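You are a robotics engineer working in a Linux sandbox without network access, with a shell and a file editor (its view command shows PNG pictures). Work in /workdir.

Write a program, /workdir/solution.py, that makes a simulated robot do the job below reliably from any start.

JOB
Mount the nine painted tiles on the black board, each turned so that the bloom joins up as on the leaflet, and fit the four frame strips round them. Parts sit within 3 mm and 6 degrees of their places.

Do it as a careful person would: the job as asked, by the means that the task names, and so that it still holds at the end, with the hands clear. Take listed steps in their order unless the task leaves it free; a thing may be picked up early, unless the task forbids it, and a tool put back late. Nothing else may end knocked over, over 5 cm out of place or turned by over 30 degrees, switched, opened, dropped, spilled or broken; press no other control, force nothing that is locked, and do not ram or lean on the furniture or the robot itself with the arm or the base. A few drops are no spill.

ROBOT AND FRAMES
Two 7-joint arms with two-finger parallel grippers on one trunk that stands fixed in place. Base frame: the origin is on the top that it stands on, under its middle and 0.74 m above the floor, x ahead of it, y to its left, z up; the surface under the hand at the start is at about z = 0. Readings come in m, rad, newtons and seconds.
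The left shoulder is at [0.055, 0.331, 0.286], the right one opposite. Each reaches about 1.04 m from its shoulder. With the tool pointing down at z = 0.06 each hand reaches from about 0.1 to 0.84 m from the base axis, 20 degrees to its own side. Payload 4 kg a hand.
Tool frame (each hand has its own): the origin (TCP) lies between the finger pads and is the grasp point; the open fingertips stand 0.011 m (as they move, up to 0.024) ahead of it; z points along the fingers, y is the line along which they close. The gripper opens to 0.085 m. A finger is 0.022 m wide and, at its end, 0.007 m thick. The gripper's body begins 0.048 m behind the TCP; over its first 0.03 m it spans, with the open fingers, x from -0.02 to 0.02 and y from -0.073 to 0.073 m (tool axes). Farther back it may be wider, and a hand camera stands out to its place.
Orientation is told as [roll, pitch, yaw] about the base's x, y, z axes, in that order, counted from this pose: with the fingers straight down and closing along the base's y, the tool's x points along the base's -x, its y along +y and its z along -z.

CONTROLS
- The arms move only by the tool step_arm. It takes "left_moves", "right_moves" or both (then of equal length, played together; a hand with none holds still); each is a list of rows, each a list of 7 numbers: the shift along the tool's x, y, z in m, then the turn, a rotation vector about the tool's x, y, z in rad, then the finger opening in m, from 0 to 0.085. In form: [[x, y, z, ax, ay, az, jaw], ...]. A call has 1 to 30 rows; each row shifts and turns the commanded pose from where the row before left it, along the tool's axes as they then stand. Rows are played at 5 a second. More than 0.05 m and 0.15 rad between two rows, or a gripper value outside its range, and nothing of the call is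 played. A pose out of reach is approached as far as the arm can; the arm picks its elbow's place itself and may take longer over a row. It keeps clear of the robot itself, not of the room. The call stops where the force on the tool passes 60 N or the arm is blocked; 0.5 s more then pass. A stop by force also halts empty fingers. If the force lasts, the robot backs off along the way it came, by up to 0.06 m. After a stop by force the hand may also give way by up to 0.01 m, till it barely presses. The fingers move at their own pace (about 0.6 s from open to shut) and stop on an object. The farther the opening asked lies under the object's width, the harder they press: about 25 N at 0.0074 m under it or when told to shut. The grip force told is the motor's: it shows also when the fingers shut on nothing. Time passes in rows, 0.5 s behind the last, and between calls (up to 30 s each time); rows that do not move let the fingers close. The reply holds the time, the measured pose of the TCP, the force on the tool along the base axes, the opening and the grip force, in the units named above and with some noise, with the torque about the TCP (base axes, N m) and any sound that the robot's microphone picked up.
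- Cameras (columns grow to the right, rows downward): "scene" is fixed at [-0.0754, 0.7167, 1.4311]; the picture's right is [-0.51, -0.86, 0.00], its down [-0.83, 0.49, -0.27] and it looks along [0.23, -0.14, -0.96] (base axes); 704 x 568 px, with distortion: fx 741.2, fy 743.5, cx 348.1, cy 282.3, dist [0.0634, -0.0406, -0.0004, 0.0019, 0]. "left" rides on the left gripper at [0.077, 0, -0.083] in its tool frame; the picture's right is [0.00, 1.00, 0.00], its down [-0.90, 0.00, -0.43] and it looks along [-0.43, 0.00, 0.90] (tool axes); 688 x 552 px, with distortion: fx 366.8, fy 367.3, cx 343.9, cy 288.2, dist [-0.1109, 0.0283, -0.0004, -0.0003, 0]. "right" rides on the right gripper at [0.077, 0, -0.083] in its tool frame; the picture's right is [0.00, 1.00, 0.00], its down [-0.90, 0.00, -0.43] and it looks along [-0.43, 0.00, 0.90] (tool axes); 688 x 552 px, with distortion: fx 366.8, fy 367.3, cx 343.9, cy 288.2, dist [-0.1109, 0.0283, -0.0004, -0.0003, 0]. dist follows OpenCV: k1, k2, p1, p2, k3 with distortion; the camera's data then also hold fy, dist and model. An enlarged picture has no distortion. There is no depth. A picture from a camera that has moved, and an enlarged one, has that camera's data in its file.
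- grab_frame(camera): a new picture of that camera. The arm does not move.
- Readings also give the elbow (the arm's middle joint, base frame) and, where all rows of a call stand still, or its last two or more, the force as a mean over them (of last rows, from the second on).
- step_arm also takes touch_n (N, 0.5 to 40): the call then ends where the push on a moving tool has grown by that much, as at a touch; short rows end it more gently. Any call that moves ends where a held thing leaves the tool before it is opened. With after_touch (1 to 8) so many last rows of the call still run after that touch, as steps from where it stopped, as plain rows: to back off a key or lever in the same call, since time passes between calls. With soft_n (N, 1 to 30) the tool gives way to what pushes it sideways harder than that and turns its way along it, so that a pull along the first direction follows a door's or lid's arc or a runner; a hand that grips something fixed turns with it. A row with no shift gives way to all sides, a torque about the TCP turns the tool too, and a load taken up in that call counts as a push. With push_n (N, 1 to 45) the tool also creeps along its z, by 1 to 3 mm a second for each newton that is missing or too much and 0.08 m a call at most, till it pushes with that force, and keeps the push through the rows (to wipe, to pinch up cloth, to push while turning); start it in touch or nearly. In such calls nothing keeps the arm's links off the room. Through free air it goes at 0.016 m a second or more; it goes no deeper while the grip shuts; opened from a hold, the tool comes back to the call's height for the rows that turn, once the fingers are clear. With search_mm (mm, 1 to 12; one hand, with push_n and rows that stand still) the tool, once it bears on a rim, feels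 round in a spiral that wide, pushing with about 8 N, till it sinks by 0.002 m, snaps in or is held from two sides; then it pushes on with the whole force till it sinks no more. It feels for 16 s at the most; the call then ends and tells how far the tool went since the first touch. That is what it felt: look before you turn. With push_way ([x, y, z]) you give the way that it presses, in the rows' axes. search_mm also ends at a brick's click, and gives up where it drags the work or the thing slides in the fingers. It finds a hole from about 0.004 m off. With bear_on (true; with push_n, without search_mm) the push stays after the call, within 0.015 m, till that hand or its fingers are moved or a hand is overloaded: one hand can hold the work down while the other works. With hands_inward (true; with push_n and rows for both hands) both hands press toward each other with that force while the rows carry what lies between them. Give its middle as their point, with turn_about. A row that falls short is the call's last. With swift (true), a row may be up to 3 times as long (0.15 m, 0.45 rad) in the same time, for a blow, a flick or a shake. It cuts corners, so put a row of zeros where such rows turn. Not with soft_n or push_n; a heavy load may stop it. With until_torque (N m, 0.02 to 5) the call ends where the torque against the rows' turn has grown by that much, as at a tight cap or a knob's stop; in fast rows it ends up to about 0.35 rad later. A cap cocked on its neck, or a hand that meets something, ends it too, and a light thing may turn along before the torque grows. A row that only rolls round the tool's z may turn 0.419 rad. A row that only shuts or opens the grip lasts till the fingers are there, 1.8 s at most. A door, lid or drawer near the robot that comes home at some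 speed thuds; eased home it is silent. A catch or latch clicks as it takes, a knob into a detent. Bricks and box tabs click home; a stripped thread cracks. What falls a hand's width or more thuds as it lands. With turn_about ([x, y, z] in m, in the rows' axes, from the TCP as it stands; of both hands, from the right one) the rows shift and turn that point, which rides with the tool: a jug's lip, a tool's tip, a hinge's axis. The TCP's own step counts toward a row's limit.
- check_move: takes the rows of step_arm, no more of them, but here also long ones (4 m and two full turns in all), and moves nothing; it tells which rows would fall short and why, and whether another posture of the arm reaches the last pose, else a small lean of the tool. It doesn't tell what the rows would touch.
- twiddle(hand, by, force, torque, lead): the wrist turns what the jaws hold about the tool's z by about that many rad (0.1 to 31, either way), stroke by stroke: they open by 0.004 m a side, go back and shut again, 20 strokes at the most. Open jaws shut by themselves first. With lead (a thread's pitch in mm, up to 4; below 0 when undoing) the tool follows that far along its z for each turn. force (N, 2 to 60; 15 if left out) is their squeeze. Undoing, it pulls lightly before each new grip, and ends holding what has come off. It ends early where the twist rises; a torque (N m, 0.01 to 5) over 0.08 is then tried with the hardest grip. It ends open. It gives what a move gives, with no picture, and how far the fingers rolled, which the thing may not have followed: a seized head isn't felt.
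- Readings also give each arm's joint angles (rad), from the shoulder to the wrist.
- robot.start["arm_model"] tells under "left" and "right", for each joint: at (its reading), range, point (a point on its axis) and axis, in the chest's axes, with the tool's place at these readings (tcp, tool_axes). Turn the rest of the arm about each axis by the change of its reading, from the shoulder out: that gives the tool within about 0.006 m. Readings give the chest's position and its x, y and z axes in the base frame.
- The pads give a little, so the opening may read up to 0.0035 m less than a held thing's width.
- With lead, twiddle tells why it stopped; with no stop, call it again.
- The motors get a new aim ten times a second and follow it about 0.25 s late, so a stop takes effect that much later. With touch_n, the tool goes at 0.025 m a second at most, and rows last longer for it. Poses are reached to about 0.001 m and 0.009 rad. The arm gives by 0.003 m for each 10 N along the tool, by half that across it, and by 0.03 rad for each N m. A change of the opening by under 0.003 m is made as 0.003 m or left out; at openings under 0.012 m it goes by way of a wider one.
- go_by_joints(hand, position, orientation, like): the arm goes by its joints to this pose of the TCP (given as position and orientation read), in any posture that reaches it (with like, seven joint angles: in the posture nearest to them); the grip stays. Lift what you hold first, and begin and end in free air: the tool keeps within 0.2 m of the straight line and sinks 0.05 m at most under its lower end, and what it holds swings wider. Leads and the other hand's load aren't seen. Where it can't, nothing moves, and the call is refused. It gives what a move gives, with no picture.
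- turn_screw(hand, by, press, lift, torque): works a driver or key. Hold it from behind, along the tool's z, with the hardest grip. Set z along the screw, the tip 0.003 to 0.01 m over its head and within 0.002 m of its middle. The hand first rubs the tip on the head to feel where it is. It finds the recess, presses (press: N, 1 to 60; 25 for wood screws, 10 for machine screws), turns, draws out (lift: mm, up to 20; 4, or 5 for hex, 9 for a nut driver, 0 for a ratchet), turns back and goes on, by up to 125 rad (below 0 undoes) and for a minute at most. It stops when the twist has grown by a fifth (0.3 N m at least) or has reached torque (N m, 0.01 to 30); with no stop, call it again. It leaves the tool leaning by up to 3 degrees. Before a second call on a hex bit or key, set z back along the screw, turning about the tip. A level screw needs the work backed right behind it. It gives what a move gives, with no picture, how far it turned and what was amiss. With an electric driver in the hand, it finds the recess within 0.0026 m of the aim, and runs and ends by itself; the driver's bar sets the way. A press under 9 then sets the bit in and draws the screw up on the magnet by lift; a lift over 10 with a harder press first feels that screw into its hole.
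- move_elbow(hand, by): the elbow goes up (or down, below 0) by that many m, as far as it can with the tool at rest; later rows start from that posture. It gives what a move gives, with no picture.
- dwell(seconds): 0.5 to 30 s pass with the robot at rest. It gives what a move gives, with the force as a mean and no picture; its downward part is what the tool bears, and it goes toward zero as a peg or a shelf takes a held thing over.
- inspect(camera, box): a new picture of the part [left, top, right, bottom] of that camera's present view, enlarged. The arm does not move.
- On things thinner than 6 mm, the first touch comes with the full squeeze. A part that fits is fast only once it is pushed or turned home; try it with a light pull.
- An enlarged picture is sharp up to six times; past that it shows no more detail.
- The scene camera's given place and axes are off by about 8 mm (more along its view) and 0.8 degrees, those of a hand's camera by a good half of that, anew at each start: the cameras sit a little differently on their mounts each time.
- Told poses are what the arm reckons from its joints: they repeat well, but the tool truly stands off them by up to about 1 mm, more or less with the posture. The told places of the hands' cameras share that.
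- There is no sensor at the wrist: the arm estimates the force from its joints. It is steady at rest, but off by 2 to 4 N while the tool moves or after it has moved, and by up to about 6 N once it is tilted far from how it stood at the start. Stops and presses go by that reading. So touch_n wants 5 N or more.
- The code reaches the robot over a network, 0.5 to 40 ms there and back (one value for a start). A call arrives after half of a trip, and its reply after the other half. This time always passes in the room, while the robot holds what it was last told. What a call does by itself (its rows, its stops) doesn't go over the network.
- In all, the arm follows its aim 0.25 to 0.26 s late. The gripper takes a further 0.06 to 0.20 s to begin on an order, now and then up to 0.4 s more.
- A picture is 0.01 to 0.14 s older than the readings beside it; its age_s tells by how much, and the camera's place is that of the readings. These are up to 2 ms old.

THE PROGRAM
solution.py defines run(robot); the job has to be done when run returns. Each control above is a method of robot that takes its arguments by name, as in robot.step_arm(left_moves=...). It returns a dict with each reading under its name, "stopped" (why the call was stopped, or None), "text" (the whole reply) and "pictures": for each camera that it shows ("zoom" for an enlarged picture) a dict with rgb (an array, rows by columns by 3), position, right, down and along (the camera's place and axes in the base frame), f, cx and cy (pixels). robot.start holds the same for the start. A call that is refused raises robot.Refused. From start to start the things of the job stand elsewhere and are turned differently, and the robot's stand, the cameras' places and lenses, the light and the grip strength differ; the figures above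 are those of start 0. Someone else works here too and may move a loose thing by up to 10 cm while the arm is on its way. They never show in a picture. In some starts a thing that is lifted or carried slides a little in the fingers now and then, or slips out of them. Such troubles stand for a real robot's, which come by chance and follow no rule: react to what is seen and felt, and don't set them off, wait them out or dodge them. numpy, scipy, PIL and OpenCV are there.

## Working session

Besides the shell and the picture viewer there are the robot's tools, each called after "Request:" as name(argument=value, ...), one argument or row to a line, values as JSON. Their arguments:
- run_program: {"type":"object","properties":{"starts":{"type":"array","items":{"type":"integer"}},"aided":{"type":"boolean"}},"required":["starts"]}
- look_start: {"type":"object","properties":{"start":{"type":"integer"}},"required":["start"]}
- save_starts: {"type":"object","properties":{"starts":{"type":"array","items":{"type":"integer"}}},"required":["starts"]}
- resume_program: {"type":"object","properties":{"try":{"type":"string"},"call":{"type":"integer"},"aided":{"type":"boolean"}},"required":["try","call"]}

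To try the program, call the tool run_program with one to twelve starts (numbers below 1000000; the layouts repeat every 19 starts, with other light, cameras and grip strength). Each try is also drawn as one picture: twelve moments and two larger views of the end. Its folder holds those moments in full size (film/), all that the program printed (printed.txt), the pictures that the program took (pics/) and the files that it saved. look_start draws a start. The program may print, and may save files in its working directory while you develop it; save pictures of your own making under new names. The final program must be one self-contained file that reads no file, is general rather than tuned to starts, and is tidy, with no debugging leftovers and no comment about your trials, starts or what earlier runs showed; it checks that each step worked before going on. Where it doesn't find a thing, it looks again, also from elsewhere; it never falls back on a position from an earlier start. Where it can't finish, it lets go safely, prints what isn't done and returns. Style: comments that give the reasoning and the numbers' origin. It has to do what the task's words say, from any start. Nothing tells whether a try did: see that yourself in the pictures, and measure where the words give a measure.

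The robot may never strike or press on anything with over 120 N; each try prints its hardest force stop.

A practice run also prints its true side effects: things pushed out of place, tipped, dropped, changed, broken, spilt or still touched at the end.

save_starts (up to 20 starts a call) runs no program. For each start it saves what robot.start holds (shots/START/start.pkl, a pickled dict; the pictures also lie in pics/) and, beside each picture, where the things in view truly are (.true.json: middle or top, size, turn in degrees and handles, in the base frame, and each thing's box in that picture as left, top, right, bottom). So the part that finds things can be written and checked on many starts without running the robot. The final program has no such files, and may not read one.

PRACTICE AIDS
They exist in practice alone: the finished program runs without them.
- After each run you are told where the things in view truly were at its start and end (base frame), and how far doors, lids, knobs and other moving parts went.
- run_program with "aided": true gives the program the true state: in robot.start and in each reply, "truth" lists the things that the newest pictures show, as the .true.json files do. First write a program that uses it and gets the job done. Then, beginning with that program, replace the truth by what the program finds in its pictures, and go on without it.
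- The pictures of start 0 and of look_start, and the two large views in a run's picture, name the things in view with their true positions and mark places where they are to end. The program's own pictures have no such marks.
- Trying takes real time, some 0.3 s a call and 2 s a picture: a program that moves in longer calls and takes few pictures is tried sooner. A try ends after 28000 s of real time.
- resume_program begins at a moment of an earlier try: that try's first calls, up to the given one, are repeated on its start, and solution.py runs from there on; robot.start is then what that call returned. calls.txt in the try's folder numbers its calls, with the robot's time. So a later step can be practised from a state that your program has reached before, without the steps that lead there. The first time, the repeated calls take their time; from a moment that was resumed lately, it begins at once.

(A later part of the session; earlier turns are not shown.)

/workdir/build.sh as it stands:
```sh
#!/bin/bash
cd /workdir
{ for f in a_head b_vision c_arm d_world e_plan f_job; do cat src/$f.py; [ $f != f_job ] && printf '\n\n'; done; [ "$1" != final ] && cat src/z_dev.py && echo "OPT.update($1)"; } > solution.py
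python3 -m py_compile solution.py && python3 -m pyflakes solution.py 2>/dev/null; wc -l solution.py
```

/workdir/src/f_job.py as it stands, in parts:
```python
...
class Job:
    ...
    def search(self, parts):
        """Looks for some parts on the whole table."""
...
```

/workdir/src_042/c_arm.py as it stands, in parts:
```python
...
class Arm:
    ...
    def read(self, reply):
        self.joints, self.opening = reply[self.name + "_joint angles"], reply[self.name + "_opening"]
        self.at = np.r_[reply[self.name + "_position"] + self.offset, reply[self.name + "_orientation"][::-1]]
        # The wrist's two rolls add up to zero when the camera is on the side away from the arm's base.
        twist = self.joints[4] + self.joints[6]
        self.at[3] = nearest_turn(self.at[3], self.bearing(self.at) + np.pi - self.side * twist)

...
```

Request:
run_program(
  starts=[422,426,431,433],
  aided=true,
)

```text
start 422: the program ran to its end; ended at 723 s after 526 calls; force stops 0; side effects: none; picture: runs/046_start422/film.png
truly, at the start (base frame, m): black mounting board middle [0.35, -0.06, 0.018], turned -93.0 degrees; blue bloom tile middle [0.296, 0.399, 0.01], turned 153.0 degrees; purple bloom tile middle [0.388, 0.37, 0.01], turned -29.0 degrees; pink bloom tile middle [0.288, 0.309, 0.01], turned -40.0 degrees; teal bloom tile middle [0.127, -0.087, 0.01], turned 175.0 degrees; white bloom tile middle [0.403, 0.268, 0.01], turned 49.0 degrees; red bloom tile middle [0.443, 0.14, 0.01], turned -104.0 degrees; green bloom tile middle [0.356, 0.15, 0.01], turned -92.0 degrees; yellow bloom tile middle [0.619, 0.24, 0.01], turned -83.0 degrees; orange bloom tile middle [0.172, 0.148, 0.01], turned -41.0 degrees; oak frame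 strip middle [0.312, -0.246, 0.011], turned -1.0 degrees; oak frame strip middle [0.308, -0.289, 0.011], turned -177.0 degrees; oak frame strip middle [0.238, -0.368, 0.011], turned 11.0 degrees; oak frame strip middle [0.279, -0.459, 0.011], turned 172.0 degrees; leaflet middle [0.613, -0.11, 0.133], turned -94.0 degrees
truly, at the end (base frame, m): black mounting board middle [0.35, -0.063, 0.018], turned -93.0 degrees; blue bloom tile middle [0.288, 0.006, 0.023], turned -93.0 degrees; purple bloom tile middle [0.285, -0.059, 0.023], turned -94.0 degrees; pink bloom tile middle [0.28, -0.125, 0.023], turned -94.0 degrees; teal bloom tile middle [0.353, 0.002, 0.023], turned -93.0 degrees; white bloom tile middle [0.351, -0.063, 0.023], turned -93.0 degrees; red bloom tile middle [0.346, -0.129, 0.023], turned -93.0 degrees; green bloom tile middle [0.42, 0.0, 0.023], turned -93.0 degrees; yellow bloom tile middle [0.416, -0.066, 0.023], turned -93.0 degrees; orange bloom tile middle [0.412, -0.132, 0.023], turned -93.0 degrees; oak frame strip middle [0.344, -0.176, 0.024], turned 177.0 degrees; oak frame strip middle [0.238, -0.056, 0.024], turned 87.0 degrees; oak frame strip middle [0.357, 0.05, 0.024], turned -4.0 degrees; oak frame strip middle [0.463, -0.07, 0.024], turned -94.0 degrees; painted clock face middle [0.308, -0.585, 0.048], turned -90.0 degrees; face rest middle [0.308, -0.585, 0.023], turned -90.0 degrees
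Trouble: the right arm did not arrive: stopped in row 11 (right hand): the held thing left the tool; the commanded pose is now the measured one
Trouble: the jaws did not close on the tile for row 2, column 2

start 426: the program ran to its end; ended at 703 s after 483 calls; force stops 0; side effects: none; picture: runs/046_start426/film.png
truly, at the start (base frame, m): black mounting board middle [0.389, -0.001, 0.018], turned -89.0 degrees; blue bloom tile middle [0.136, 0.129, 0.01], turned 11.0 degrees; purple bloom tile middle [0.464, 0.42, 0.01], turned 11.0 degrees; pink bloom tile middle [0.251, 0.185, 0.01], turned -90.0 degrees; teal bloom tile middle [0.526, 0.322, 0.01], turned -116.0 degrees; white bloom tile middle [0.5, 0.191, 0.01], turned 80.0 degrees; red bloom tile middle [0.268, 0.363, 0.01], turned 31.0 degrees; green bloom tile middle [0.189, -0.021, 0.01], turned 174.0 degrees; yellow bloom tile middle [0.416, 0.315, 0.01], turned 2.0 degrees; orange bloom tile middle [0.142, 0.259, 0.01], turned -173.0 degrees; oak frame strip middle [0.427, -0.175, 0.011], turned -4.0 degrees; oak frame strip middle [0.375, -0.228, 0.011], turned -179.0 degrees; oak frame strip middle [0.418, -0.28, 0.011], turned -4.0 degrees; oak frame strip middle [0.315, -0.406, 0.011], turned -167.0 degrees; leaflet middle [0.679, -0.115, 0.133], turned -88.0 degrees
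truly, at the end (base frame, m): black mounting board middle [0.389, -0.001, 0.018], turned -89.0 degrees; blue bloom tile middle [0.322, 0.063, 0.023], turned -90.0 degrees; purple bloom tile middle [0.324, -0.001, 0.023], turned -89.0 degrees; pink bloom tile middle [0.325, -0.069, 0.023], turned -89.0 degrees; teal bloom tile middle [0.388, 0.065, 0.023], turned -89.0 degrees; white bloom tile middle [0.39, -0.001, 0.023], turned -89.0 degrees; red bloom tile middle [0.391, -0.067, 0.023], turned -90.0 degrees; green bloom tile middle [0.454, 0.066, 0.023], turned -89.0 degrees; yellow bloom tile middle [0.456, 0.0, 0.023], turned -89.0 degrees; orange bloom tile middle [0.457, -0.066, 0.023], turned -90.0 degrees; oak frame strip middle [0.391, -0.115, 0.024], turned -179.0 degrees; oak frame strip middle [0.276, -0.003, 0.024], turned 91.0 degrees; oak frame strip middle [0.502, 0.0, 0.024], turned -89.0 degrees; oak frame strip middle [0.387, 0.112, 0.024], turned 1.0 degrees; painted clock face middle [0.358, -0.535, 0.048], turned -90.0 degrees; face rest middle [0.358, -0.535, 0.023], turned -90.0 degrees
Trouble: the jaws did not close on the tile for row 1, column 1

start 431: the program ran to its end; ended at 1035 s after 688 calls; force stops 0; side effects: none; picture: runs/046_start431/film.png
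truly, at the start (base frame, m): black mounting board middle [0.392, 0.033, 0.018], turned 170.0 degrees; blue bloom tile middle [0.369, 0.483, 0.01], turned -13.0 degrees; purple bloom tile middle [0.551, 0.28, 0.01], turned -117.0 degrees; pink bloom tile middle [0.158, 0.206, 0.01], turned -94.0 degrees; teal bloom tile middle [0.145, 0.042, 0.01], turned -120.0 degrees; red bloom tile middle [0.284, 0.258, 0.01], turned 80.0 degrees; green bloom tile middle [0.315, 0.394, 0.01], turned -17.0 degrees; yellow bloom tile middle [0.414, 0.324, 0.01], turned -64.0 degrees; orange bloom tile middle [0.186, 0.333, 0.01], turned -17.0 degrees; oak frame strip middle [0.348, -0.172, 0.011], turned -175.0 degrees; oak frame strip middle [0.43, -0.409, 0.011], turned 177.0 degrees; oak frame strip middle [0.24, -0.24, 0.011], turned 5.0 degrees; oak frame strip middle [0.437, -0.32, 0.011], turned 175.0 degrees; leaflet middle [0.662, -0.037, 0.133], turned -90.0 degrees
truly, at the end (base frame, m): black mounting board middle [0.392, 0.033, 0.018], turned 170.0 degrees; blue bloom tile middle [0.338, 0.11, 0.023], turned -99.0 degrees; purple bloom tile middle [0.327, 0.045, 0.023], turned -100.0 degrees; pink bloom tile middle [0.316, -0.02, 0.023], turned -99.0 degrees; teal bloom tile middle [0.402, 0.099, 0.023], turned -100.0 degrees; white bloom tile middle [0.392, 0.033, 0.023], turned -101.0 degrees; red bloom tile middle [0.38, -0.031, 0.023], turned -100.0 degrees; green bloom tile middle [0.468, 0.087, 0.023], turned -100.0 degrees; yellow bloom tile middle [0.457, 0.022, 0.023], turned -100.0 degrees; orange bloom tile middle [0.445, -0.043, 0.023], turned -100.0 degrees; oak frame strip middle [0.28, 0.052, 0.024], turned 80.0 degrees; oak frame strip middle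 [0.411, 0.144, 0.024], turned -10.0 degrees; oak frame strip middle [0.372, -0.078, 0.024], turned 170.0 degrees; oak frame strip middle [0.503, 0.014, 0.024], turned -100.0 degrees; painted clock face middle [0.358, -0.485, 0.048], turned -90.0 degrees; clock movement middle [0.268, -0.875, 0.025], turned -84.0 degrees
Trouble: the left arm did not arrive: stopped in row 15 (left hand): the held thing left the tool; the commanded pose is now the measured one
Trouble: the fingers have no room to mount the tile for row 3, column 1
Trouble: the board is not where it was
Trouble: the board is not where it was
Trouble: the right arm did not arrive: stopped in row 5 (right hand): the held thing left the tool; the commanded pose is now the measured one

start 433: the program ran to its end; ended at 852 s after 604 calls; force stops 0; side effects: none; picture: runs/046_start433/film.png
truly, at the start (base frame, m): black mounting board middle [0.38, -0.058, 0.018], turned -88.0 degrees; blue bloom tile middle [0.416, 0.307, 0.01], turned 63.0 degrees; purple bloom tile middle [0.159, 0.389, 0.01], turned -15.0 degrees; pink bloom tile middle [0.141, 0.044, 0.01], turned -78.0 degrees; teal bloom tile middle [0.515, 0.235, 0.01], turned 105.0 degrees; white bloom tile middle [0.298, 0.311, 0.01], turned -34.0 degrees; red bloom tile middle [0.387, 0.139, 0.01], turned 33.0 degrees; green bloom tile middle [0.296, 0.153, 0.01], turned 87.0 degrees; yellow bloom tile middle [0.217, 0.193, 0.01], turned 65.0 degrees; orange bloom tile middle [0.12, 0.215, 0.01], turned 2.0 degrees; oak frame strip middle [0.415, -0.227, 0.011], turned -6.0 degrees; oak frame strip middle [0.368, -0.314, 0.011], turned -177.0 degrees; oak frame strip middle [0.248, -0.499, 0.011], turned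 -6.0 degrees; oak frame strip middle [0.308, -0.374, 0.011], turned 174.0 degrees; leaflet middle [0.668, -0.076, 0.133], turned -90.0 degrees; painted clock face middle [0.358, -0.585, 0.048], turned -90.0 degrees
truly, at the end (base frame, m): black mounting board middle [0.38, -0.058, 0.018], turned -88.0 degrees; blue bloom tile middle [0.311, 0.006, 0.023], turned -88.0 degrees; purple bloom tile middle [0.314, -0.06, 0.023], turned -88.0 degrees; pink bloom tile middle [0.316, -0.126, 0.023], turned -88.0 degrees; teal bloom tile middle [0.378, 0.008, 0.023], turned -88.0 degrees; white bloom tile middle [0.38, -0.057, 0.023], turned -88.0 degrees; red bloom tile middle [0.382, -0.123, 0.023], turned -88.0 degrees; green bloom tile middle [0.443, 0.011, 0.023], turned -87.0 degrees; yellow bloom tile middle [0.446, -0.055, 0.023], turned -88.0 degrees; orange bloom tile middle [0.448, -0.122, 0.023], turned -88.0 degrees; oak frame strip middle [0.493, -0.054, 0.024], turned -88.0 degrees; oak frame strip middle [0.267, -0.062, 0.024], turned 92.0 degrees; oak frame strip middle [0.377, 0.055, 0.024], turned 2.0 degrees; oak frame strip middle [0.384, -0.17, 0.024], turned -178.0 degrees; painted clock face middle [0.358, -0.585, 0.048], turned -90.0 degrees; face rest middle [0.358, -0.585, 0.023], turned -90.0 degrees
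Trouble: the tile for row 1, column 2 would not go down into its place
Trouble: the fingers have no room to mount the tile for row 3, column 3
```

```bash
cd /workdir; for r in 431 433; do echo == $r; grep -B7 -A1 "TROUBLE" runs/046_start$r/dev.txt | cut -c1-175 | grep -v "sighted\|^--" | head -60; done
```

```text
== 431
[96 p28 144s] found strip4 0 (429.8 -410.3 11.0 | 177.4 -0.0 0.0) true(430 -409 11 | 177 t0)
[97 p28 150s] PLAN green True left (0.0 0.0 19.8 | 0.0 -0.0 0.0) 0.070 0 (467.8 86.3 23.0 | -99.8 -0.0 0.0) lift [0. 0.]
[100 p29 154s]   track green True 0 (314.6 394.1 10.0 | -17.4 -0.0 0.0) true(315 394 10 | -17 t0) m0.84
[100 p29 154s]   track blue True 0 (369.2 483.4 10.0 | -14.3 -0.0 0.0) true(369 483 10 | -13 t0) m0.80
[105 p29 156s]   lower 0.1 -0.0 -0.1|0 2 -2 > 0.1 -0.5 -0.5|0 4 -2 
[108 p30 158s]   inhand (313.9 393.3 58.0 | -17.6 -1.6 -0.2) true(314 394 58 | -17 t0) g (0.8 0.3 18.9 | 0.2 1.8 0.1) m0.80
[109 p30 159s]   stopped: stopped in row 15 (left hand): the held thing left the tool; the commanded  [[-1.3, 0.7, 0.6]]
[109 p30 159s] TROUBLE in follow the left arm did not arrive: stopped in row 15 (left hand): the held thing left the tool; the commanded pose is now the measured one (array([ 
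[110 p30 160s] WITHDRAW [-0. -0. 44.]
[255 p61 256s]   SEAT red True ['(-0.3 -0.6 0.0 | -0.4 -0.0 0.0)']
[261 p61 259s] PLAN blue True left (0.0 0.0 19.8 | 90.0 -0.0 0.0) 0.070 0 (337.5 108.8 23.0 | -99.8 -0.0 0.0) lift [0. 0.]
[263 p62 261s]   track blue True 0 (368.9 483.1 10.0 | -14.1 -0.0 0.0) true(369 483 10 | -13 t0) m0.79
[268 p62 263s]   lower -0.0 0.3 0.0|-4 2 4 > -0.0 -0.4 -0.6|-4 2 4 
[271 p63 265s]   inhand (369.3 480.6 61.0 | -14.0 0.0 0.1) true(369 483 57 | -14 t0) g (-0.7 2.3 15.2 | 89.8 0.2 0.2) m0.75
[273 p64 268s]   inhand (339.1 108.6 55.3 | -99.3 -0.1 0.7) true(340 109 53 | -99 t0) g (-0.5 0.9 17.3 | 89.7 1.0 0.2) m0.76
[273 p64 268s]   board True (391.3 33.4 0.0 | -99.8 -0.0 0.0) true(392 33 18 | 170 t0) [22, 71, 47]/[30, 94, 88]
[273 p64 268s] TROUBLE in carry_out the fingers have no room to mount the tile for row 3, column 1
[276 p65 272s]   inhand (367.8 481.5 59.5 | -14.0 -0.0 -0.7) true(368 484 55 | -14 t1) g (-0.6 2.5 14.9 | 89.7 0.3 0.2) m0.75
[484 p101 450s] PLAN strip2 True right (0.0 0.0 24.5 | 0.0 -0.0 0.0) 0.036 0 (503.9 14.0 24.0 | -99.8 -0.0 0.0) lift [0. 0.]
[486 p102 452s]   track strip2 True 0 (436.7 -320.6 11.0 | 174.8 -0.0 0.0) true(437 -320 11 | 175 t0) [111, 31]/[137, 32]
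[486 p102 452s]   track strip4 True 0 (429.7 -410.2 11.0 | 177.3 -0.0 0.0) true(430 -409 11 | 177 t0) [68, 16]/[99, 16]
[491 p102 454s]   lower 0.4 -0.4 -0.2|3 3 4 > 0.3 0.0 -0.4|3 2 4 
[494 p103 456s]   inhand (436.5 -320.7 59.3 | 174.9 0.2 0.2) true(437 -320 59 | 175 t0) g (-0.7 0.3 23.5 | 0.2 -0.0 0.0) [58, 32]/[76, 32]
[496 p104 460s]   inhand (533.1 9.0 65.6 | -99.7 0.3 0.1) true(534 9 65 | -100 t0) g (-0.7 0.4 25.4 | 0.1 -0.4 -0.0) [65, 32]/[77, 32]
[496 p104 460s]   board False (392.6 33.2 0.0 | -99.8 -0.0 0.0) true(392 33 18 | 170 t0) [0, 17]/[0, 35]
[496 p104 460s] TROUBLE in carry_out the board is not where it was
[499 p105 465s]   inhand (436.9 -320.6 57.7 | 175.0 -0.3 0.3) true(437 -320 57 | 175 t1) g (-0.9 0.3 25.8 | 0.0 -0.1 -0.0) [60, 28]/[79, 32]
[550 p116 514s]   SEAT strip3 True ['(-1.8 0.8 0.0 | -0.3 -0.0 0.0)']
[551 p116 516s] PLAN strip4 True right (-70.0 0.0 24.5 | 0.0 -0.0 0.0) 0.036 0 (503.9 14.5 24.0 | -99.9 -0.0 0.0) lift [0.028 0.028]
[553 p117 518s]   track strip4 True 0 (429.6 -409.9 11.0 | 177.4 -0.0 0.0) true(430 -409 11 | 177 t0) [75, 16]/[94, 16]
[558 p117 520s]   lower -0.3 0.4 -0.1|0 -2 0 > -0.0 0.1 -0.3|0 -2 0 
[561 p118 524s]   inhand (457.4 -381.0 59.1 | 177.5 -0.5 0.0) true(458 -380 58 | 177 t0) g (-70.8 0.3 24.2 | -0.1 0.5 0.0) [48, 15]/[66, 16]
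[563 p119 528s]   inhand (474.6 20.9 67.0 | -100.2 0.9 -0.1) true(475 22 67 | -100 t1) g (-70.9 0.3 24.2 | -0.0 -0.5 0.0) [49, 13]/[72, 16]
[563 p119 528s]   board False (392.6 33.8 0.0 | -99.9 -0.0 0.0) true(392 33 18 | 170 t0) [10, 25]/[19, 58]
[563 p119 528s] TROUBLE in carry_out the board is not where it was
[569 p120 533s]   inhand (461.0 -382.4 60.0 | 178.0 -1.3 0.3) true(462 -382 58 | 178 t0) g (-70.4 0.3 23.8 | -0.1 0.8 0.0) [52, 15]/[68, 16]
[624 p131 580s]   board True (391.8 32.0 0.0 | -99.9 -0.0 0.0) true(392 33 18 | 170 t0) [19, 7]/[20, 17]
[624 p131 580s]   track strip2 True 0 (503.0 13.3 24.0 | -99.9 -0.0 0.0) true(503 14 24 | -100 t0) [116, 32]/[124, 32]
[624 p131 580s]   SEAT strip2 True ['(-0.6 -0.2 0.0 | -0.0 -0.0 0.0)']
[625 p131 581s] PLAN strip4 True right (-20.0 0.0 24.5 | 180.0 -0.0 0.0) 0.036 1 (411.2 143.3 24.0 | -9.9 -0.0 0.0) lift [0. 0.]
[633 p132 584s]   lower -0.4 0.1 -0.1|6 2 5 > 0.1 -0.1 0.5|6 3 5 
[636 p133 586s]   inhand (458.9 -382.0 59.0 | 177.4 -0.4 -0.1) true(459 -381 58 | 177 t0) g (-19.6 -0.1 24.0 | -179.7 -0.3 0.2) [58, 32]/[67, 32]
[637 p133 587s]   stopped: stopped in row 5 (right hand): the held thing left the tool; the commanded  [[2.0, -1.0, -2.1]]
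[637 p133 587s] TROUBLE in follow the right arm did not arrive: stopped in row 5 (right hand): the held thing left the tool; the commanded pose is now the measured one (array(
[638 p133 588s] WITHDRAW [ 0. -0. 35.]
== 433
[174 p42 203s]   inhand (447.2 -55.4 55.8 | -88.1 0.8 -0.2) true(445 -50 51 | -87 t3) g (-4.2 -0.0 14.0 | -179.3 -1.7 2.0) m0.83
[174 p42 203s]   board True (381.1 -59.0 0.2 | -88.0 -0.0 0.0) true(380 -58 18 | -88 t0) [48, 172, 21]/[52, 257, 75]
[180 p42 205s]   lower 0.3 0.1 0.9|-2 -1 1 > 0.4 -0.3 12.4|-4 1 1 touch
[181 p43 206s]   inhand (447.7 -56.9 36.4 | -88.3 0.3 -0.0) true(446 -52 32 | -88 t2) g (-3.9 -0.1 14.3 | -179.2 -1.3 2.0) m0.82
[182 p43 209s]   stopped: stopped in row 2 (right hand): it sank and bears again, or is held from two [[-1.4, 0.3, 0.3]]
[182 p43 209s]   FEEL stopped in row 2 (right hand): it sank and bears again, or is held from two sides; the commanded pose is now the measured one
[184 p44 210s]   inhand (448.4 -61.8 29.8 | -88.3 -1.9 1.0) true(447 -55 23 | -88 t1) g (-5.1 0.1 13.0 | -179.2 -2.9 2.1) m0.79
[185 p44 211s] TROUBLE in carry_out the tile for row 1, column 2 would not go down into its place
[188 p45 214s]   inhand (218.3 192.8 58.2 | 64.6 -1.0 -0.3) true(215 187 52 | 65 t2) g (-5.0 0.1 13.0 | -179.1 -3.6 1.6) m0.82
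[383 p81 349s]   SEAT purple True ['(0.5 -0.6 0.0 | 0.2 -0.0 0.0)']
[384 p81 350s] PLAN pink True left (0.0 0.0 19.8 | 180.0 -0.0 0.0) 0.070 0 (316.1 -126.4 23.2 | -88.0 -0.0 0.0) lift [0. 0.]
[387 p82 353s]   track pink True 0 (140.2 43.1 10.0 | -77.5 -0.0 0.0) true(141 44 10 | -78 t0) m0.86
[392 p82 355s]   lower -0.1 0.1 -0.1|0 -2 0 > 0.1 -0.2 -0.6|0 -4 0 
[395 p83 358s]   inhand (140.7 39.4 62.4 | -77.3 -0.7 -0.1) true(140 44 57 | -78 t0) g (-3.8 0.1 14.4 | 179.7 -0.9 -0.0) m0.70
[397 p84 360s]   inhand (315.6 -125.0 54.7 | -87.9 2.3 0.2) true(315 -122 51 | -88 t1) g (-2.7 0.1 16.5 | 179.7 1.3 0.1) m0.78
[397 p84 360s]   board True (380.0 -57.9 0.2 | -88.0 -0.0 0.0) true(380 -58 18 | -88 t0) [53, 1, 46]/[56, 4, 106]
[397 p84 360s] TROUBLE in carry_out the fingers have no room to mount the tile for row 3, column 3
[400 p85 364s]   inhand (141.0 43.9 57.4 | -77.9 0.3 -0.1) true(140 46 54 | -78 t1) g (-2.7 0.1 16.5 | 179.7 1.3 0.1) m0.67
```

Request:
look_start(
  start=431,
)

```text
time_s: 0.0
left_position: [0.4216, 0.4645, 0.2703]
left_orientation: [0.002, -0.002, 0.0]
left_contact_force: [0.0, 0.0, 0.0]
left_torque: [0.0, 0.0, 0.0]
left_opening: 0.0852
left_grip_force: 0.0
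left_joint angles: [0.344, 0.284, 0.909, 1.749, -0.237, 1.222, -2.513]
left_elbow: [0.178, 0.2961, 0.688]
right_position: [0.3756, -0.0265, 0.3259]
right_orientation: [0.0, 0.0, 0.0]
right_contact_force: [0.0, 0.0, 0.0]
right_torque: [0.0, 0.0, 0.0]
right_opening: 0.0852
right_grip_force: 0.1
right_joint angles: [0.714, 0.311, -0.068, 1.426, 0.021, 1.407, 2.358]
right_elbow: [0.1599, -0.25, 0.6872]
chest position: [-0.0, 0.0, 0.286]
chest axes: [[1.0, 0.0, 0.0], [0.0, 1.0, 0.0], [0.0, 0.0, 1.0]]
pictures: runs/047_start431/pics/000_scene.png, runs/047_start431/pics/000_right.png, runs/047_start431/pics/000_left.png
```

View /workdir/runs/047_start431/pics/000_scene.png

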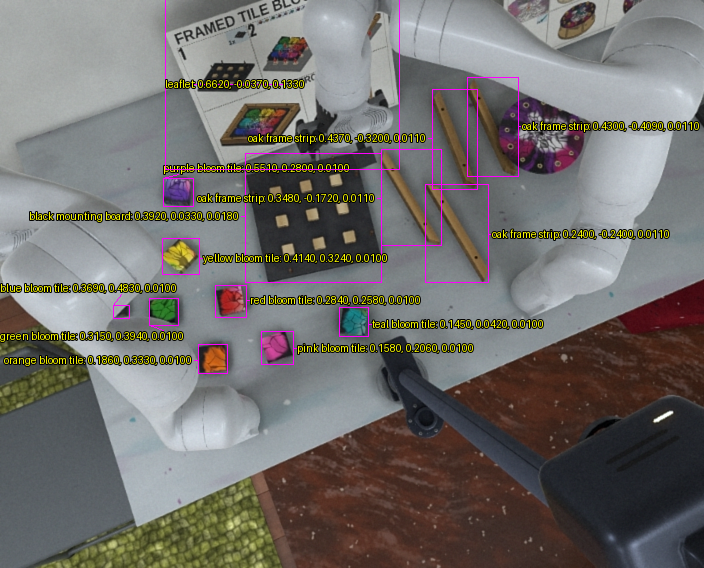

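View /workdir/runs/047_start431/pics/000_right.png

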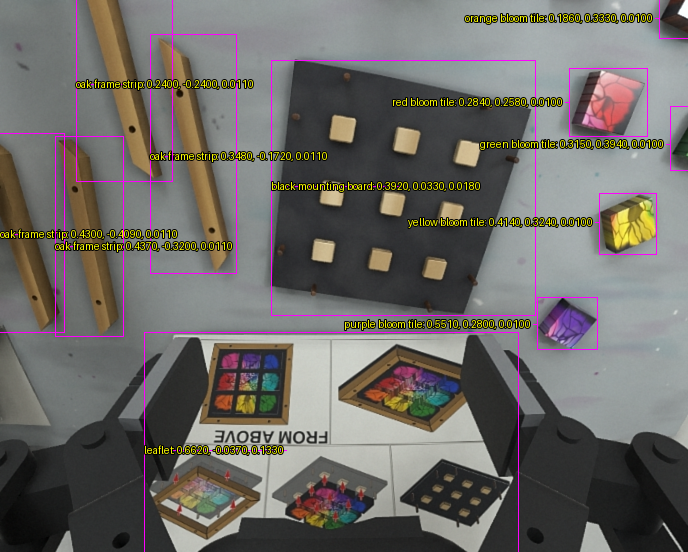

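```bash
cd /workdir; cat > t55.py <<'EOF'
import glob,re,sys,numpy as np
for d in sorted(sum([glob.glob('runs/'+k+'*/dev.txt') for k in sys.argv[1:]],[])):
    E=[];M=[]
    for l in open(d):
        m=re.search(r'inhand \((\S+) (\S+) (\S+) \|.*true\((\S+) (\S+) (\S+) \|.* m(\S+)$',l)
        if m:
            v=np.array(m.groups(),float); E.append(v[:3]-v[3:6]); M.append(v[6])
    if E:
        E=np.array(E); e=np.hypot(*E[:,:2].T); print(d[5:-8],len(E),'xy med %.1f max %.1f  z med %.1f max %.1f  match min %.2f med %.2f'%(np.median(e),e.max(),np.median(E[:,2]),abs(E[:,2]).max(),min(M),np.median(M)))
EOF
python3 t55.py 035 037 038 043 045 046
```

```text
035_start307 27 xy med 0.7 max 2.0  z med 0.7 max 1.9  match min 0.81 med 0.94
035_start310 27 xy med 0.9 max 2.2  z med -0.1 max 1.5  match min 0.66 med 0.95
035_start315 27 xy med 0.9 max 4.4  z med 0.1 max 3.3  match min 0.64 med 0.95
035_start316 29 xy med 0.6 max 5.6  z med -0.1 max 4.6  match min 0.72 med 0.95
035_start317 31 xy med 0.9 max 1.7  z med 0.2 max 1.1  match min 0.83 med 0.96
035_start319 30 xy med 0.8 max 5.0  z med 0.2 max 3.6  match min 0.65 med 0.95
035_start321 29 xy med 0.9 max 2.4  z med -0.1 max 1.8  match min 0.57 med 0.96
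037_start323 31 xy med 0.9 max 1.6  z med 0.1 max 1.1  match min 0.91 med 0.96
037_start327 33 xy med 1.0 max 1.9  z med 0.2 max 1.4  match min 0.87 med 0.96
037_start331 31 xy med 1.0 max 4.3  z med 0.1 max 3.6  match min 0.75 med 0.95
037_start337 31 xy med 1.1 max 2.1  z med 0.2 max 1.0  match min 0.87 med 0.96
043_start100014 29 xy med 1.0 max 2.5  z med 0.6 max 2.8  match min 0.50 med 0.95
045_start420 28 xy med 0.7 max 2.6  z med 0.4 max 3.3  match min 0.32 med 0.94
045_start421 25 xy med 1.3 max 2.5  z med 0.4 max 1.8  match min 0.68 med 0.90
045_start425 28 xy med 1.5 max 2.4  z med 0.4 max 3.1  match min 0.13 med 0.90
045_start429 29 xy med 1.0 max 2.9  z med 0.1 max 3.5  match min 0.07 med 0.87
046_start422 29 xy med 1.0 max 2.5  z med 0.1 max 2.6  match min 0.68 med 0.81
046_start426 27 xy med 1.1 max 4.6  z med 0.5 max 4.4  match min 0.70 med 0.77
046_start431 34 xy med 1.1 max 3.3  z med 1.7 max 4.5  match min 0.71 med 0.77
046_start433 41 xy med 1.6 max 7.0  z med 1.2 max 6.8  match min 0.67 med 0.80
```

```bash
cd /workdir; python3 - <<'EOF'
import glob,re,numpy as np
for d in sorted(glob.glob('runs/03[578]*/dev.txt')+glob.glob('runs/04[35]*/dev.txt')):
    L=open(d).read().split('\n')
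    for i,l in enumerate(L):
        if 'PLAN' in l: plan=l.split('PLAN')[1][:18]
        m=re.search(r'inhand \((\S+) (\S+) (\S+) \|.*true\((\S+) (\S+) (\S+) \|.* m(\S+)$',l)
        if m:
            v=np.array(m.groups(),float)
            if np.hypot(*(v[:2]-v[3:5]))>2.6 or v[6]<.7: print(d[5:-8],plan,l[:170])
EOF
```

```text
035_start310  orange True right [248 p56 310s]   inhand (163.7 288.0 57.5 | -144.8 -1.8 -1.9) true(165 289 59 | -144 t0) g (0.0 0.2 19.6 | -90.0 -0.3 -0.0) m0.66
035_start315  yellow True left  [134 p35 192s]   inhand (158.3 35.3 55.7 | 176.1 -1.0 -0.1) true(161 35 57 | 176 t0) g (-0.9 -0.0 20.7 | 0.1 1.1 0.1) m0.95
035_start315  orange True left  [158 p40 209s]   inhand (341.3 413.0 57.0 | 109.3 0.1 0.0) true(342 413 57 | 110 t0) g (0.2 0.0 19.8 | 0.0 0.0 0.0) m0.64
035_start315  purple True right [300 p65 314s]   inhand (159.0 272.7 61.3 | -65.4 -2.4 -0.6) true(158 277 58 | -66 t0) g (9.0 0.1 15.3 | 179.7 -2.2 -0.4) m0.71
035_start316  orange True left  [149 p37 216s]   inhand (612.6 464.4 52.4 | 136.2 -6.9 -0.0) true(617 461 57 | 136 t0) g (-2.3 -0.5 25.3 | -0.6 6.7 0.2) m0.72
035_start319  green True left ( [106 p30 180s]   inhand (296.6 158.0 53.4 | 86.3 -4.2 -0.1) true(296 153 57 | 87 t0) g (-2.8 0.2 23.5 | 0.5 4.3 0.3) m0.87
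035_start319  red True left (0. [257 p57 293s]   inhand (386.9 139.3 56.4 | 33.3 -0.0 -0.1) true(387 139 57 | 33 t0) g (0.0 -0.2 20.4 | 90.0 -0.0 -0.0) m0.65
035_start321  teal True left (0 [203 p45 241s]   inhand (314.8 191.5 56.9 | 28.2 0.1 -0.1) true(315 191 57 | 28 t0) g (0.0 -0.7 19.2 | 90.0 -0.1 0.0) m0.57
035_start321  purple True left  [283 p60 303s]   inhand (566.1 278.2 56.9 | 36.7 0.2 -0.1) true(567 278 57 | 37 t0) g (0.0 0.5 19.9 | 90.0 -0.1 0.0) m0.64
037_start331  green True left ( [107 p30 139s]   inhand (186.1 -19.2 53.4 | 173.0 -4.2 -0.7) true(190 -21 57 | 174 t0) g (-1.7 -0.0 23.2 | 0.7 4.1 0.7) m0.85
043_start100014  teal True right ( [213 p54 163s]   inhand (316.3 190.3 57.2 | 28.0 0.0 -0.0) true(317 191 57 | 27 t0) g (0.0 0.2 19.4 | 90.0 -0.1 0.0) m0.61
043_start100014  purple True left  [294 p69 211s]   inhand (566.3 278.5 57.9 | 36.3 -0.1 -0.0) true(567 278 57 | 36 t0) g (0.0 0.0 19.0 | 90.0 -0.0 -0.0) m0.50
043_start100014  blue True right ( [418 p93 310s]   inhand (191.1 252.6 57.1 | 98.3 0.1 -0.2) true(191 253 57 | 98 t0) g (0.1 0.0 19.8 | -0.0 0.1 -0.0) m0.67
045_start420  yellow True left  [159 p41 144s]   inhand (354.0 516.3 57.2 | 107.4 -0.2 -0.0) true(355 515 57 | 107 t0) g (-0.0 0.0 19.9 | 0.0 -0.0 -0.0) m0.32
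045_start420  teal True left (0 [207 p51 175s]   inhand (495.3 477.1 57.0 | 31.2 0.1 0.2) true(496 477 57 | 31 t0) g (0.0 -0.9 19.6 | 90.0 0.1 0.0) m0.39
045_start421  green True left ( [160 p44 142s]   inhand (350.1 269.9 57.3 | 97.5 0.0 -0.3) true(350 269 57 | 97 t0) g (-0.1 0.0 19.6 | -0.0 0.0 -0.0) m0.68
045_start425  white True right  [268 p61 224s]   inhand (361.7 -75.2 57.5 | -84.1 0.0 0.1) true(361 -74 55 | -84 t2) g (0.2 3.9 24.5 | -89.8 -14.7 -0.2) m0.25
045_start425  white True right  [275 p62 227s]   inhand (362.1 -75.2 26.4 | -84.2 -0.1 -0.0) true(362 -74 24 | -84 t2) g (0.2 3.9 24.5 | -89.8 -14.7 -0.2) m0.13
045_start425  purple True left  [343 p75 268s]   inhand (572.2 358.3 57.1 | 143.7 0.0 0.0) true(572 360 57 | 144 t0) g (0.3 0.0 20.1 | 0.0 -0.2 0.0) m0.52
045_start429  yellow True left  [137 p35 132s]   inhand (160.9 35.9 57.5 | 176.3 -0.0 -0.1) true(161 35 58 | 176 t0) g (0.4 0.0 19.1 | 0.0 -0.0 -0.0) m0.64
045_start429  orange True left  [187 p49 169s]   inhand (341.4 413.9 57.5 | 109.4 -0.1 0.2) true(341 413 57 | 109 t0) g (-0.1 0.0 19.8 | 0.0 -0.1 0.0) m0.07
045_start429  purple True right [359 p80 278s]   inhand (157.2 276.7 57.3 | -65.4 -0.0 0.2) true(158 277 57 | -65 t0) g (11.9 0.0 19.6 | -180.0 0.2 -0.0) m0.44
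045_start429  yellow True left  [413 p90 310s]   inhand (160.9 33.1 57.1 | 179.8 -0.2 0.0) true(161 32 57 | 180 t0) g (0.0 -0.1 20.1 | -90.0 -0.2 0.0) m0.62
045_start429  yellow True left  [455 p100 336s]   inhand (478.3 16.1 30.5 | -89.9 -1.6 -0.2) true(478 19 27 | -90 t1) g (-2.4 0.3 16.3 | 179.8 -1.6 0.7) m0.75
```

```bash
cd /workdir; ./build.sh; cat runs/042_start100016/printed.txt; cat runs/042_start100010/printed.txt
```

```text
1955 solution.py
Trouble: the jaws did not close on the tile for row 1, column 1
Trouble: the left arm did not arrive: it fell short
Trouble: the jaws did not close on the tile for row 3, column 1
Trouble: there is no clear way for the tile for row 2, column 2
```

Request:
run_program(
  starts=[100014,100016,100010,407,248],
  aided=true,
)

```text
start 100014: the program ran to its end; ended at 736 s after 512 calls; force stops 0; side effects: none; picture: runs/048_start100014/film.png
truly, at the start (base frame, m): black mounting board middle [0.397, -0.002, 0.018], turned -97.0 degrees; blue bloom tile middle [0.169, 0.374, 0.01], turned 98.0 degrees; purple bloom tile middle [0.567, 0.278, 0.01], turned 36.0 degrees; pink bloom tile middle [0.336, 0.321, 0.01], turned 72.0 degrees; teal bloom tile middle [0.316, 0.191, 0.01], turned 28.0 degrees; white bloom tile middle [0.452, 0.223, 0.01], turned -32.0 degrees; red bloom tile middle [0.075, 0.192, 0.01], turned -82.0 degrees; green bloom tile middle [0.215, 0.24, 0.01], turned -147.0 degrees; yellow bloom tile middle [0.536, 0.428, 0.01], turned -48.0 degrees; orange bloom tile middle [0.197, -0.026, 0.01], turned 13.0 degrees; oak frame strip middle [0.257, -0.176, 0.011], turned -1.0 degrees; oak frame strip middle [0.306, -0.245, 0.011], turned -179.0 degrees; oak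 frame strip middle [0.266, -0.285, 0.011], turned 1.0 degrees; oak frame strip middle [0.386, -0.382, 0.011], turned 155.0 degrees; leaflet middle [0.673, -0.048, 0.133], turned -94.0 degrees
truly, at the end (base frame, m): black mounting board middle [0.397, -0.002, 0.018], turned -97.0 degrees; blue bloom tile middle [0.339, 0.072, 0.023], turned -97.0 degrees; purple bloom tile middle [0.332, 0.005, 0.023], turned -96.0 degrees; pink bloom tile middle [0.324, -0.06, 0.023], turned -96.0 degrees; teal bloom tile middle [0.404, 0.064, 0.023], turned -96.0 degrees; white bloom tile middle [0.398, -0.002, 0.023], turned -96.0 degrees; red bloom tile middle [0.39, -0.067, 0.023], turned -97.0 degrees; green bloom tile middle [0.471, 0.056, 0.023], turned -96.0 degrees; yellow bloom tile middle [0.463, -0.009, 0.023], turned -97.0 degrees; orange bloom tile middle [0.455, -0.075, 0.023], turned -96.0 degrees; oak frame strip middle [0.384, -0.114, 0.024], turned 173.0 degrees; oak frame strip middle [0.509, -0.015, 0.024], turned -97.0 degrees; oak frame strip middle [0.285, 0.011, 0.024], turned 84.0 degrees; oak frame strip middle [0.41, 0.11, 0.024], turned -7.0 degrees; painted clock face middle [0.358, -0.535, 0.048], turned -90.0 degrees; face rest middle [0.358, -0.535, 0.023], turned -90.0 degrees
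Trouble: the jaws did not close on the tile for row 2, column 2

start 100016: the program ran to its end; ended at 641 s after 464 calls; force stops 0; side effects: none; picture: runs/048_start100016/film.png
truly, at the start (base frame, m): black mounting board middle [0.39, 0.431, 0.018], turned -91.0 degrees; blue bloom tile middle [0.26, 0.903, 0.01], turned 149.0 degrees; purple bloom tile middle [0.292, 0.802, 0.01], turned -45.0 degrees; pink bloom tile middle [0.104, 0.656, 0.01], turned 49.0 degrees; teal bloom tile middle [0.381, 0.615, 0.01], turned 56.0 degrees; white bloom tile middle [0.095, 0.77, 0.01], turned 28.0 degrees; red bloom tile middle [0.19, 0.411, 0.01], turned 38.0 degrees; green bloom tile middle [0.107, 0.52, 0.01], turned 130.0 degrees; yellow bloom tile middle [0.552, 0.828, 0.01], turned -95.0 degrees; orange bloom tile middle [0.384, 0.718, 0.01], turned 35.0 degrees; oak frame strip middle [0.392, 0.265, 0.011], turned 3.0 degrees; oak frame strip middle [0.368, 0.214, 0.011], turned -175.0 degrees; oak frame strip middle [0.38, 0.154, 0.011], turned -4.0 degrees; oak frame strip middle [0.289, 0.072, 0.011], turned -6.0 degrees; leaflet middle [0.661, 0.476, 0.133], turned -88.0 degrees; painted clock face middle [0.358, -0.085, 0.048], turned -90.0 degrees
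truly, at the end (base frame, m): black mounting board middle [0.39, 0.431, 0.018], turned -91.0 degrees; blue bloom tile middle [0.324, 0.499, 0.023], turned -91.0 degrees; purple bloom tile middle [0.324, 0.432, 0.023], turned -91.0 degrees; pink bloom tile middle [0.323, 0.367, 0.023], turned -90.0 degrees; teal bloom tile middle [0.391, 0.497, 0.023], turned -91.0 degrees; white bloom tile middle [0.39, 0.431, 0.023], turned -91.0 degrees; red bloom tile middle [0.389, 0.366, 0.023], turned -91.0 degrees; green bloom tile middle [0.457, 0.496, 0.023], turned -91.0 degrees; yellow bloom tile middle [0.456, 0.43, 0.023], turned -91.0 degrees; orange bloom tile middle [0.455, 0.364, 0.023], turned -92.0 degrees; oak frame strip middle [0.277, 0.434, 0.024], turned 89.0 degrees; oak frame strip middle [0.393, 0.544, 0.024], turned -1.0 degrees; oak frame strip middle [0.388, 0.319, 0.024], turned 179.0 degrees; oak frame strip middle [0.503, 0.429, 0.024], turned -91.0 degrees; pin holder middle [0.403, -0.533, 0.013], turned -90.0 degrees; clock movement middle [0.268, -0.475, 0.025], turned -84.0 degrees
Trouble: a finger touched something beside the tile for row 2, column 1

start 100010: the program ran to its end; ended at 764 s after 523 calls; force stops 0; side effects: none; picture: runs/048_start100010/film.png
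truly, at the start (base frame, m): black mounting board middle [0.392, 0.033, 0.018], turned 170.0 degrees; blue bloom tile middle [0.369, 0.483, 0.01], turned -13.0 degrees; purple bloom tile middle [0.551, 0.28, 0.01], turned -117.0 degrees; pink bloom tile middle [0.158, 0.206, 0.01], turned -94.0 degrees; teal bloom tile middle [0.145, 0.042, 0.01], turned -120.0 degrees; red bloom tile middle [0.284, 0.258, 0.01], turned 80.0 degrees; green bloom tile middle [0.315, 0.394, 0.01], turned -17.0 degrees; yellow bloom tile middle [0.414, 0.324, 0.01], turned -64.0 degrees; orange bloom tile middle [0.186, 0.333, 0.01], turned -17.0 degrees; oak frame strip middle [0.348, -0.172, 0.011], turned -175.0 degrees; oak frame strip middle [0.43, -0.409, 0.011], turned 177.0 degrees; oak frame strip middle [0.24, -0.24, 0.011], turned 5.0 degrees; oak frame strip middle [0.437, -0.32, 0.011], turned 175.0 degrees; leaflet middle [0.662, -0.037, 0.133], turned -90.0 degrees
truly, at the end (base frame, m): black mounting board middle [0.392, 0.033, 0.018], turned 170.0 degrees; blue bloom tile middle [0.338, 0.11, 0.023], turned -100.0 degrees; purple bloom tile middle [0.326, 0.045, 0.023], turned -100.0 degrees; pink bloom tile middle [0.316, -0.02, 0.023], turned -100.0 degrees; teal bloom tile middle [0.404, 0.098, 0.023], turned -100.0 degrees; white bloom tile middle [0.391, 0.034, 0.023], turned -100.0 degrees; red bloom tile middle [0.381, -0.032, 0.023], turned -100.0 degrees; green bloom tile middle [0.469, 0.087, 0.023], turned -100.0 degrees; yellow bloom tile middle [0.457, 0.022, 0.023], turned -100.0 degrees; orange bloom tile middle [0.446, -0.044, 0.023], turned -100.0 degrees; oak frame strip middle [0.281, 0.053, 0.024], turned 80.0 degrees; oak frame strip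 middle [0.41, 0.144, 0.024], turned -10.0 degrees; oak frame strip middle [0.373, -0.078, 0.024], turned 170.0 degrees; oak frame strip middle [0.503, 0.013, 0.024], turned -100.0 degrees; painted clock face middle [0.358, -0.485, 0.048], turned -90.0 degrees; face rest middle [0.358, -0.485, 0.023], turned -90.0 degrees
Trouble: there is no clear way for the tile for row 2, column 2

start 407: the program ran to its end; ended at 800 s after 558 calls; force stops 0; side effects: none; picture: runs/048_start407/film.png
truly, at the start (base frame, m): black mounting board middle [0.389, -0.001, 0.018], turned -89.0 degrees; blue bloom tile middle [0.136, 0.129, 0.01], turned 11.0 degrees; purple bloom tile middle [0.464, 0.42, 0.01], turned 11.0 degrees; pink bloom tile middle [0.251, 0.185, 0.01], turned -91.0 degrees; teal bloom tile middle [0.526, 0.322, 0.01], turned -116.0 degrees; white bloom tile middle [0.5, 0.19, 0.01], turned 80.0 degrees; red bloom tile middle [0.268, 0.363, 0.01], turned 31.0 degrees; green bloom tile middle [0.189, -0.021, 0.01], turned 174.0 degrees; yellow bloom tile middle [0.416, 0.315, 0.01], turned 2.0 degrees; orange bloom tile middle [0.142, 0.259, 0.01], turned -173.0 degrees; oak frame strip middle [0.427, -0.175, 0.011], turned -4.0 degrees; oak frame strip middle [0.375, -0.228, 0.011], turned -179.0 degrees; oak frame strip middle [0.418, -0.28, 0.011], turned -4.0 degrees; oak frame strip middle [0.315, -0.406, 0.011], turned -167.0 degrees; leaflet middle [0.679, -0.115, 0.133], turned -88.0 degrees
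truly, at the end (base frame, m): black mounting board middle [0.389, -0.001, 0.018], turned -89.0 degrees; blue bloom tile middle [0.322, 0.064, 0.023], turned -89.0 degrees; purple bloom tile middle [0.323, -0.002, 0.023], turned -89.0 degrees; pink bloom tile middle [0.325, -0.069, 0.023], turned -89.0 degrees; teal bloom tile middle [0.389, 0.065, 0.023], turned -89.0 degrees; white bloom tile middle [0.389, -0.001, 0.023], turned -89.0 degrees; red bloom tile middle [0.391, -0.068, 0.023], turned -89.0 degrees; green bloom tile middle [0.454, 0.066, 0.023], turned -89.0 degrees; yellow bloom tile middle [0.455, 0.0, 0.023], turned -89.0 degrees; orange bloom tile middle [0.456, -0.066, 0.023], turned -89.0 degrees; oak frame strip middle [0.391, -0.114, 0.024], turned -179.0 degrees; oak frame strip middle [0.388, 0.112, 0.024], turned 1.0 degrees; oak frame strip middle [0.503, 0.001, 0.024], turned -89.0 degrees; oak frame strip middle [0.276, -0.003, 0.024], turned 91.0 degrees; painted clock face middle [0.358, -0.535, 0.048], turned -90.0 degrees; face rest middle [0.358, -0.535, 0.023], turned -90.0 degrees
Trouble: the jaws did not close on the tile for row 1, column 3
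Trouble: the left arm did not arrive: stopped in row 7 (left hand): the held thing left the tool; the commanded pose is now the measured one
Trouble: the left arm did not arrive: stopped in row 7 (left hand): the held thing left the tool; the commanded pose is now the measured one

start 248: the program ran to its end; ended at 677 s after 477 calls; force stops 0; side effects: none; picture: runs/048_start248/film.png
truly, at the start (base frame, m): black mounting board middle [0.328, -0.137, 0.018], turned -89.0 degrees; blue bloom tile middle [0.307, 0.242, 0.01], turned 162.0 degrees; purple bloom tile middle [0.343, 0.061, 0.01], turned 51.0 degrees; pink bloom tile middle [0.37, 0.334, 0.01], turned 35.0 degrees; teal bloom tile middle [0.565, 0.283, 0.01], turned 100.0 degrees; white bloom tile middle [0.08, -0.082, 0.01], turned 104.0 degrees; red bloom tile middle [0.253, 0.062, 0.01], turned -72.0 degrees; green bloom tile middle [0.242, 0.339, 0.01], turned 138.0 degrees; yellow bloom tile middle [0.418, 0.227, 0.01], turned 93.0 degrees; orange bloom tile middle [0.061, 0.172, 0.01], turned 55.0 degrees; oak frame strip middle [0.304, -0.301, 0.011], turned -1.0 degrees; oak frame strip middle [0.341, -0.348, 0.011], turned -180.0 degrees; oak frame strip middle [0.32, -0.396, 0.011], turned 1.0 degrees; oak frame strip middle [0.197, -0.49, 0.011], turned 152.0 degrees; leaflet middle [0.6, -0.054, 0.133], turned -98.0 degrees
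truly, at the end (base frame, m): black mounting board middle [0.328, -0.137, 0.018], turned -89.0 degrees; blue bloom tile middle [0.261, -0.072, 0.023], turned -89.0 degrees; purple bloom tile middle [0.261, -0.138, 0.023], turned -89.0 degrees; pink bloom tile middle [0.263, -0.203, 0.023], turned -89.0 degrees; teal bloom tile middle [0.326, -0.07, 0.023], turned -89.0 degrees; white bloom tile middle [0.327, -0.136, 0.023], turned -89.0 degrees; red bloom tile middle [0.329, -0.202, 0.023], turned -89.0 degrees; green bloom tile middle [0.392, -0.07, 0.023], turned -88.0 degrees; yellow bloom tile middle [0.394, -0.136, 0.023], turned -89.0 degrees; orange bloom tile middle [0.394, -0.201, 0.023], turned -89.0 degrees; oak frame strip middle [0.33, -0.25, 0.024], turned -179.0 degrees; oak frame strip middle [0.326, -0.024, 0.024], turned 1.0 degrees; oak frame strip middle [0.215, -0.139, 0.024], turned 91.0 degrees; oak frame strip middle [0.441, -0.135, 0.024], turned -89.0 degrees; painted clock face middle [0.308, -0.635, 0.048], turned -90.0 degrees; face rest middle [0.308, -0.635, 0.023], turned -90.0 degrees
Trouble: the left arm did not arrive: stopped in row 7 (left hand): the held thing left the tool; the commanded pose is now the measured one
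```

```bash
cd /workdir; for r in 100014 100016 100010 407; do echo == $r; grep -c "None $" runs/048_start$r/dev.txt; grep -B4 -A4 "TROUBLE.*\(close\|touched\|clear\|short\)" runs/048_start$r/dev.txt | cut -c1-175 | grep -v "^--" | head -40; done
```

```text
== 100014
0
[203 p48 283s]   SEAT teal True ['(-0.1 -0.2 0.0 | 0.2 -0.0 0.0)']
[204 p48 284s] PLAN white True left (0.0 0.0 19.8 | 90.0 -0.0 0.0) 0.070 0 (396.1 -1.9 23.1 | -96.6 -0.0 0.0) lift [0. 0.]
[206 p49 285s]   track white True 0 (450.1 222.9 10.0 | -32.4 -0.0 0.0) true(452 223 10 | -32 t0) m0.96
[211 p49 288s]   lower 0.2 -0.0 0.2|2 -2 -2 > 0.4 0.4 -0.3|0 -2 -2 
[213 p49 288s] TROUBLE in carry_out the jaws did not close on the tile for row 2, column 2
[214 p49 289s] WITHDRAW [-1.  0. 91.]
[217 p50 292s] sighted white 0 (395.6 166.5 10.6 | -26.4 0.2 0.8) true(397 167 10 | -26 t0)
[229 p54 302s] found3d white True 0 (395.6 166.5 10.6 | -26.4 0.2 -0.1) true(397 167 10 | -26 t0) m0.16
[229 p54 302s]   SEAT white False []
== 100016
0
[169 p39 256s]   SEAT orange True ['(0.4 0.0 -0.0 | -0.8 -0.0 0.0)']
[170 p39 256s] PLAN teal True left (0.0 0.0 19.8 | 90.0 -0.0 0.0) 0.070 0 (390.6 496.5 23.1 | -91.1 -0.0 0.0) lift [0. 0.]
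[173 p40 259s]   track teal True 0 (380.6 614.4 10.0 | 56.0 -0.0 0.0) true(381 615 10 | 56 t0) m0.97
[178 p40 261s]   lower -0.3 -0.3 -0.5|0 4 2 > 2.6 2.7 4.8|2 4 -18 touch
[178 p40 261s] TROUBLE in carry_out a finger touched something beside the tile for row 2, column 1
[179 p40 262s] WITHDRAW [-1.  1. 85.]
[182 p41 265s] sighted teal 0 (416.7 665.7 10.8 | 56.1 1.4 1.6) true(417 667 10 | 56 t0)
[195 p45 277s] found3d teal True 0 (417.0 665.9 10.1 | 56.0 0.3 0.0) true(417 667 10 | 56 t0) m0.82
[195 p45 277s]   SEAT teal False []
== 100010
0
[322 p68 391s] PLAN white False left (-0.0 -22.0 19.9 | -90.0 28.6 0.0) 0.070 None (169.6 242.6 10.0 | 119.4 -0.0 0.0) lift [0. 0.]
[329 p69 399s]   track white True 0 (83.5 425.3 10.0 | 141.0 -0.0 0.0) true(84 425 10 | 141 t0) m0.93
[334 p69 401s]   lower 0.1 0.4 -0.2|1 -3 -5 > 0.0 -0.3 -0.2|1 -3 -5 
[337 p70 404s]   inhand (83.2 425.6 57.1 | 141.0 0.3 1.4) true(84 425 57 | 141 t0) g (-0.6 -21.6 20.2 | -89.8 27.1 0.1) m0.91
[337 p70 404s] TROUBLE in carry_out there is no clear way for the tile for row 2, column 2
[340 p71 406s]   inhand (83.5 425.8 57.1 | 140.9 0.1 -0.4) true(84 425 57 | 141 t2) g (-0.6 -21.6 20.1 | -89.7 27.2 0.1) m0.91
[345 p71 410s]   lower -0.2 0.2 0.2|-1 -6 -2 > 0.1 -0.0 2.6|-3 -1 -5 touch
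[348 p71 411s] WITHDRAW [ 0. -0. 21.]
[351 p72 415s] sighted white 0 (83.8 424.7 10.7 | 141.0 1.6 -0.4) true(84 425 10 | 141 t0)
== 407
0
[156 p38 236s]   SEAT yellow True ['(-0.0 -0.3 0.0 | -0.2 -0.0 0.0)']
[162 p38 240s] PLAN orange True right (-5.1 0.0 20.5 | 0.0 -14.3 0.0) 0.070 0 (456.9 -66.5 22.9 | -89.2 -0.0 0.0) lift [0. 0.]
[165 p39 243s]   track orange True 0 (144.5 259.0 10.0 | -173.4 -0.0 0.0) true(142 259 10 | -173 t0) m0.96
[170 p39 245s]   lower 0.1 -0.0 0.3|0 -2 2 > 0.2 -0.3 -0.5|0 -2 2 
[172 p39 245s] TROUBLE in carry_out the jaws did not close on the tile for row 1, column 3
[173 p39 246s] WITHDRAW [-1. -0. 90.]
[176 p40 258s] sighted orange 0 (240.9 266.9 13.2 | -174.0 -5.5 4.2) true(239 269 10 | -174 t0)
[189 p44 272s] found3d orange True 0 (241.6 267.8 10.1 | -174.1 0.2 0.3) true(239 269 10 | -174 t0) m0.91
[189 p44 272s]   SEAT orange False []
```

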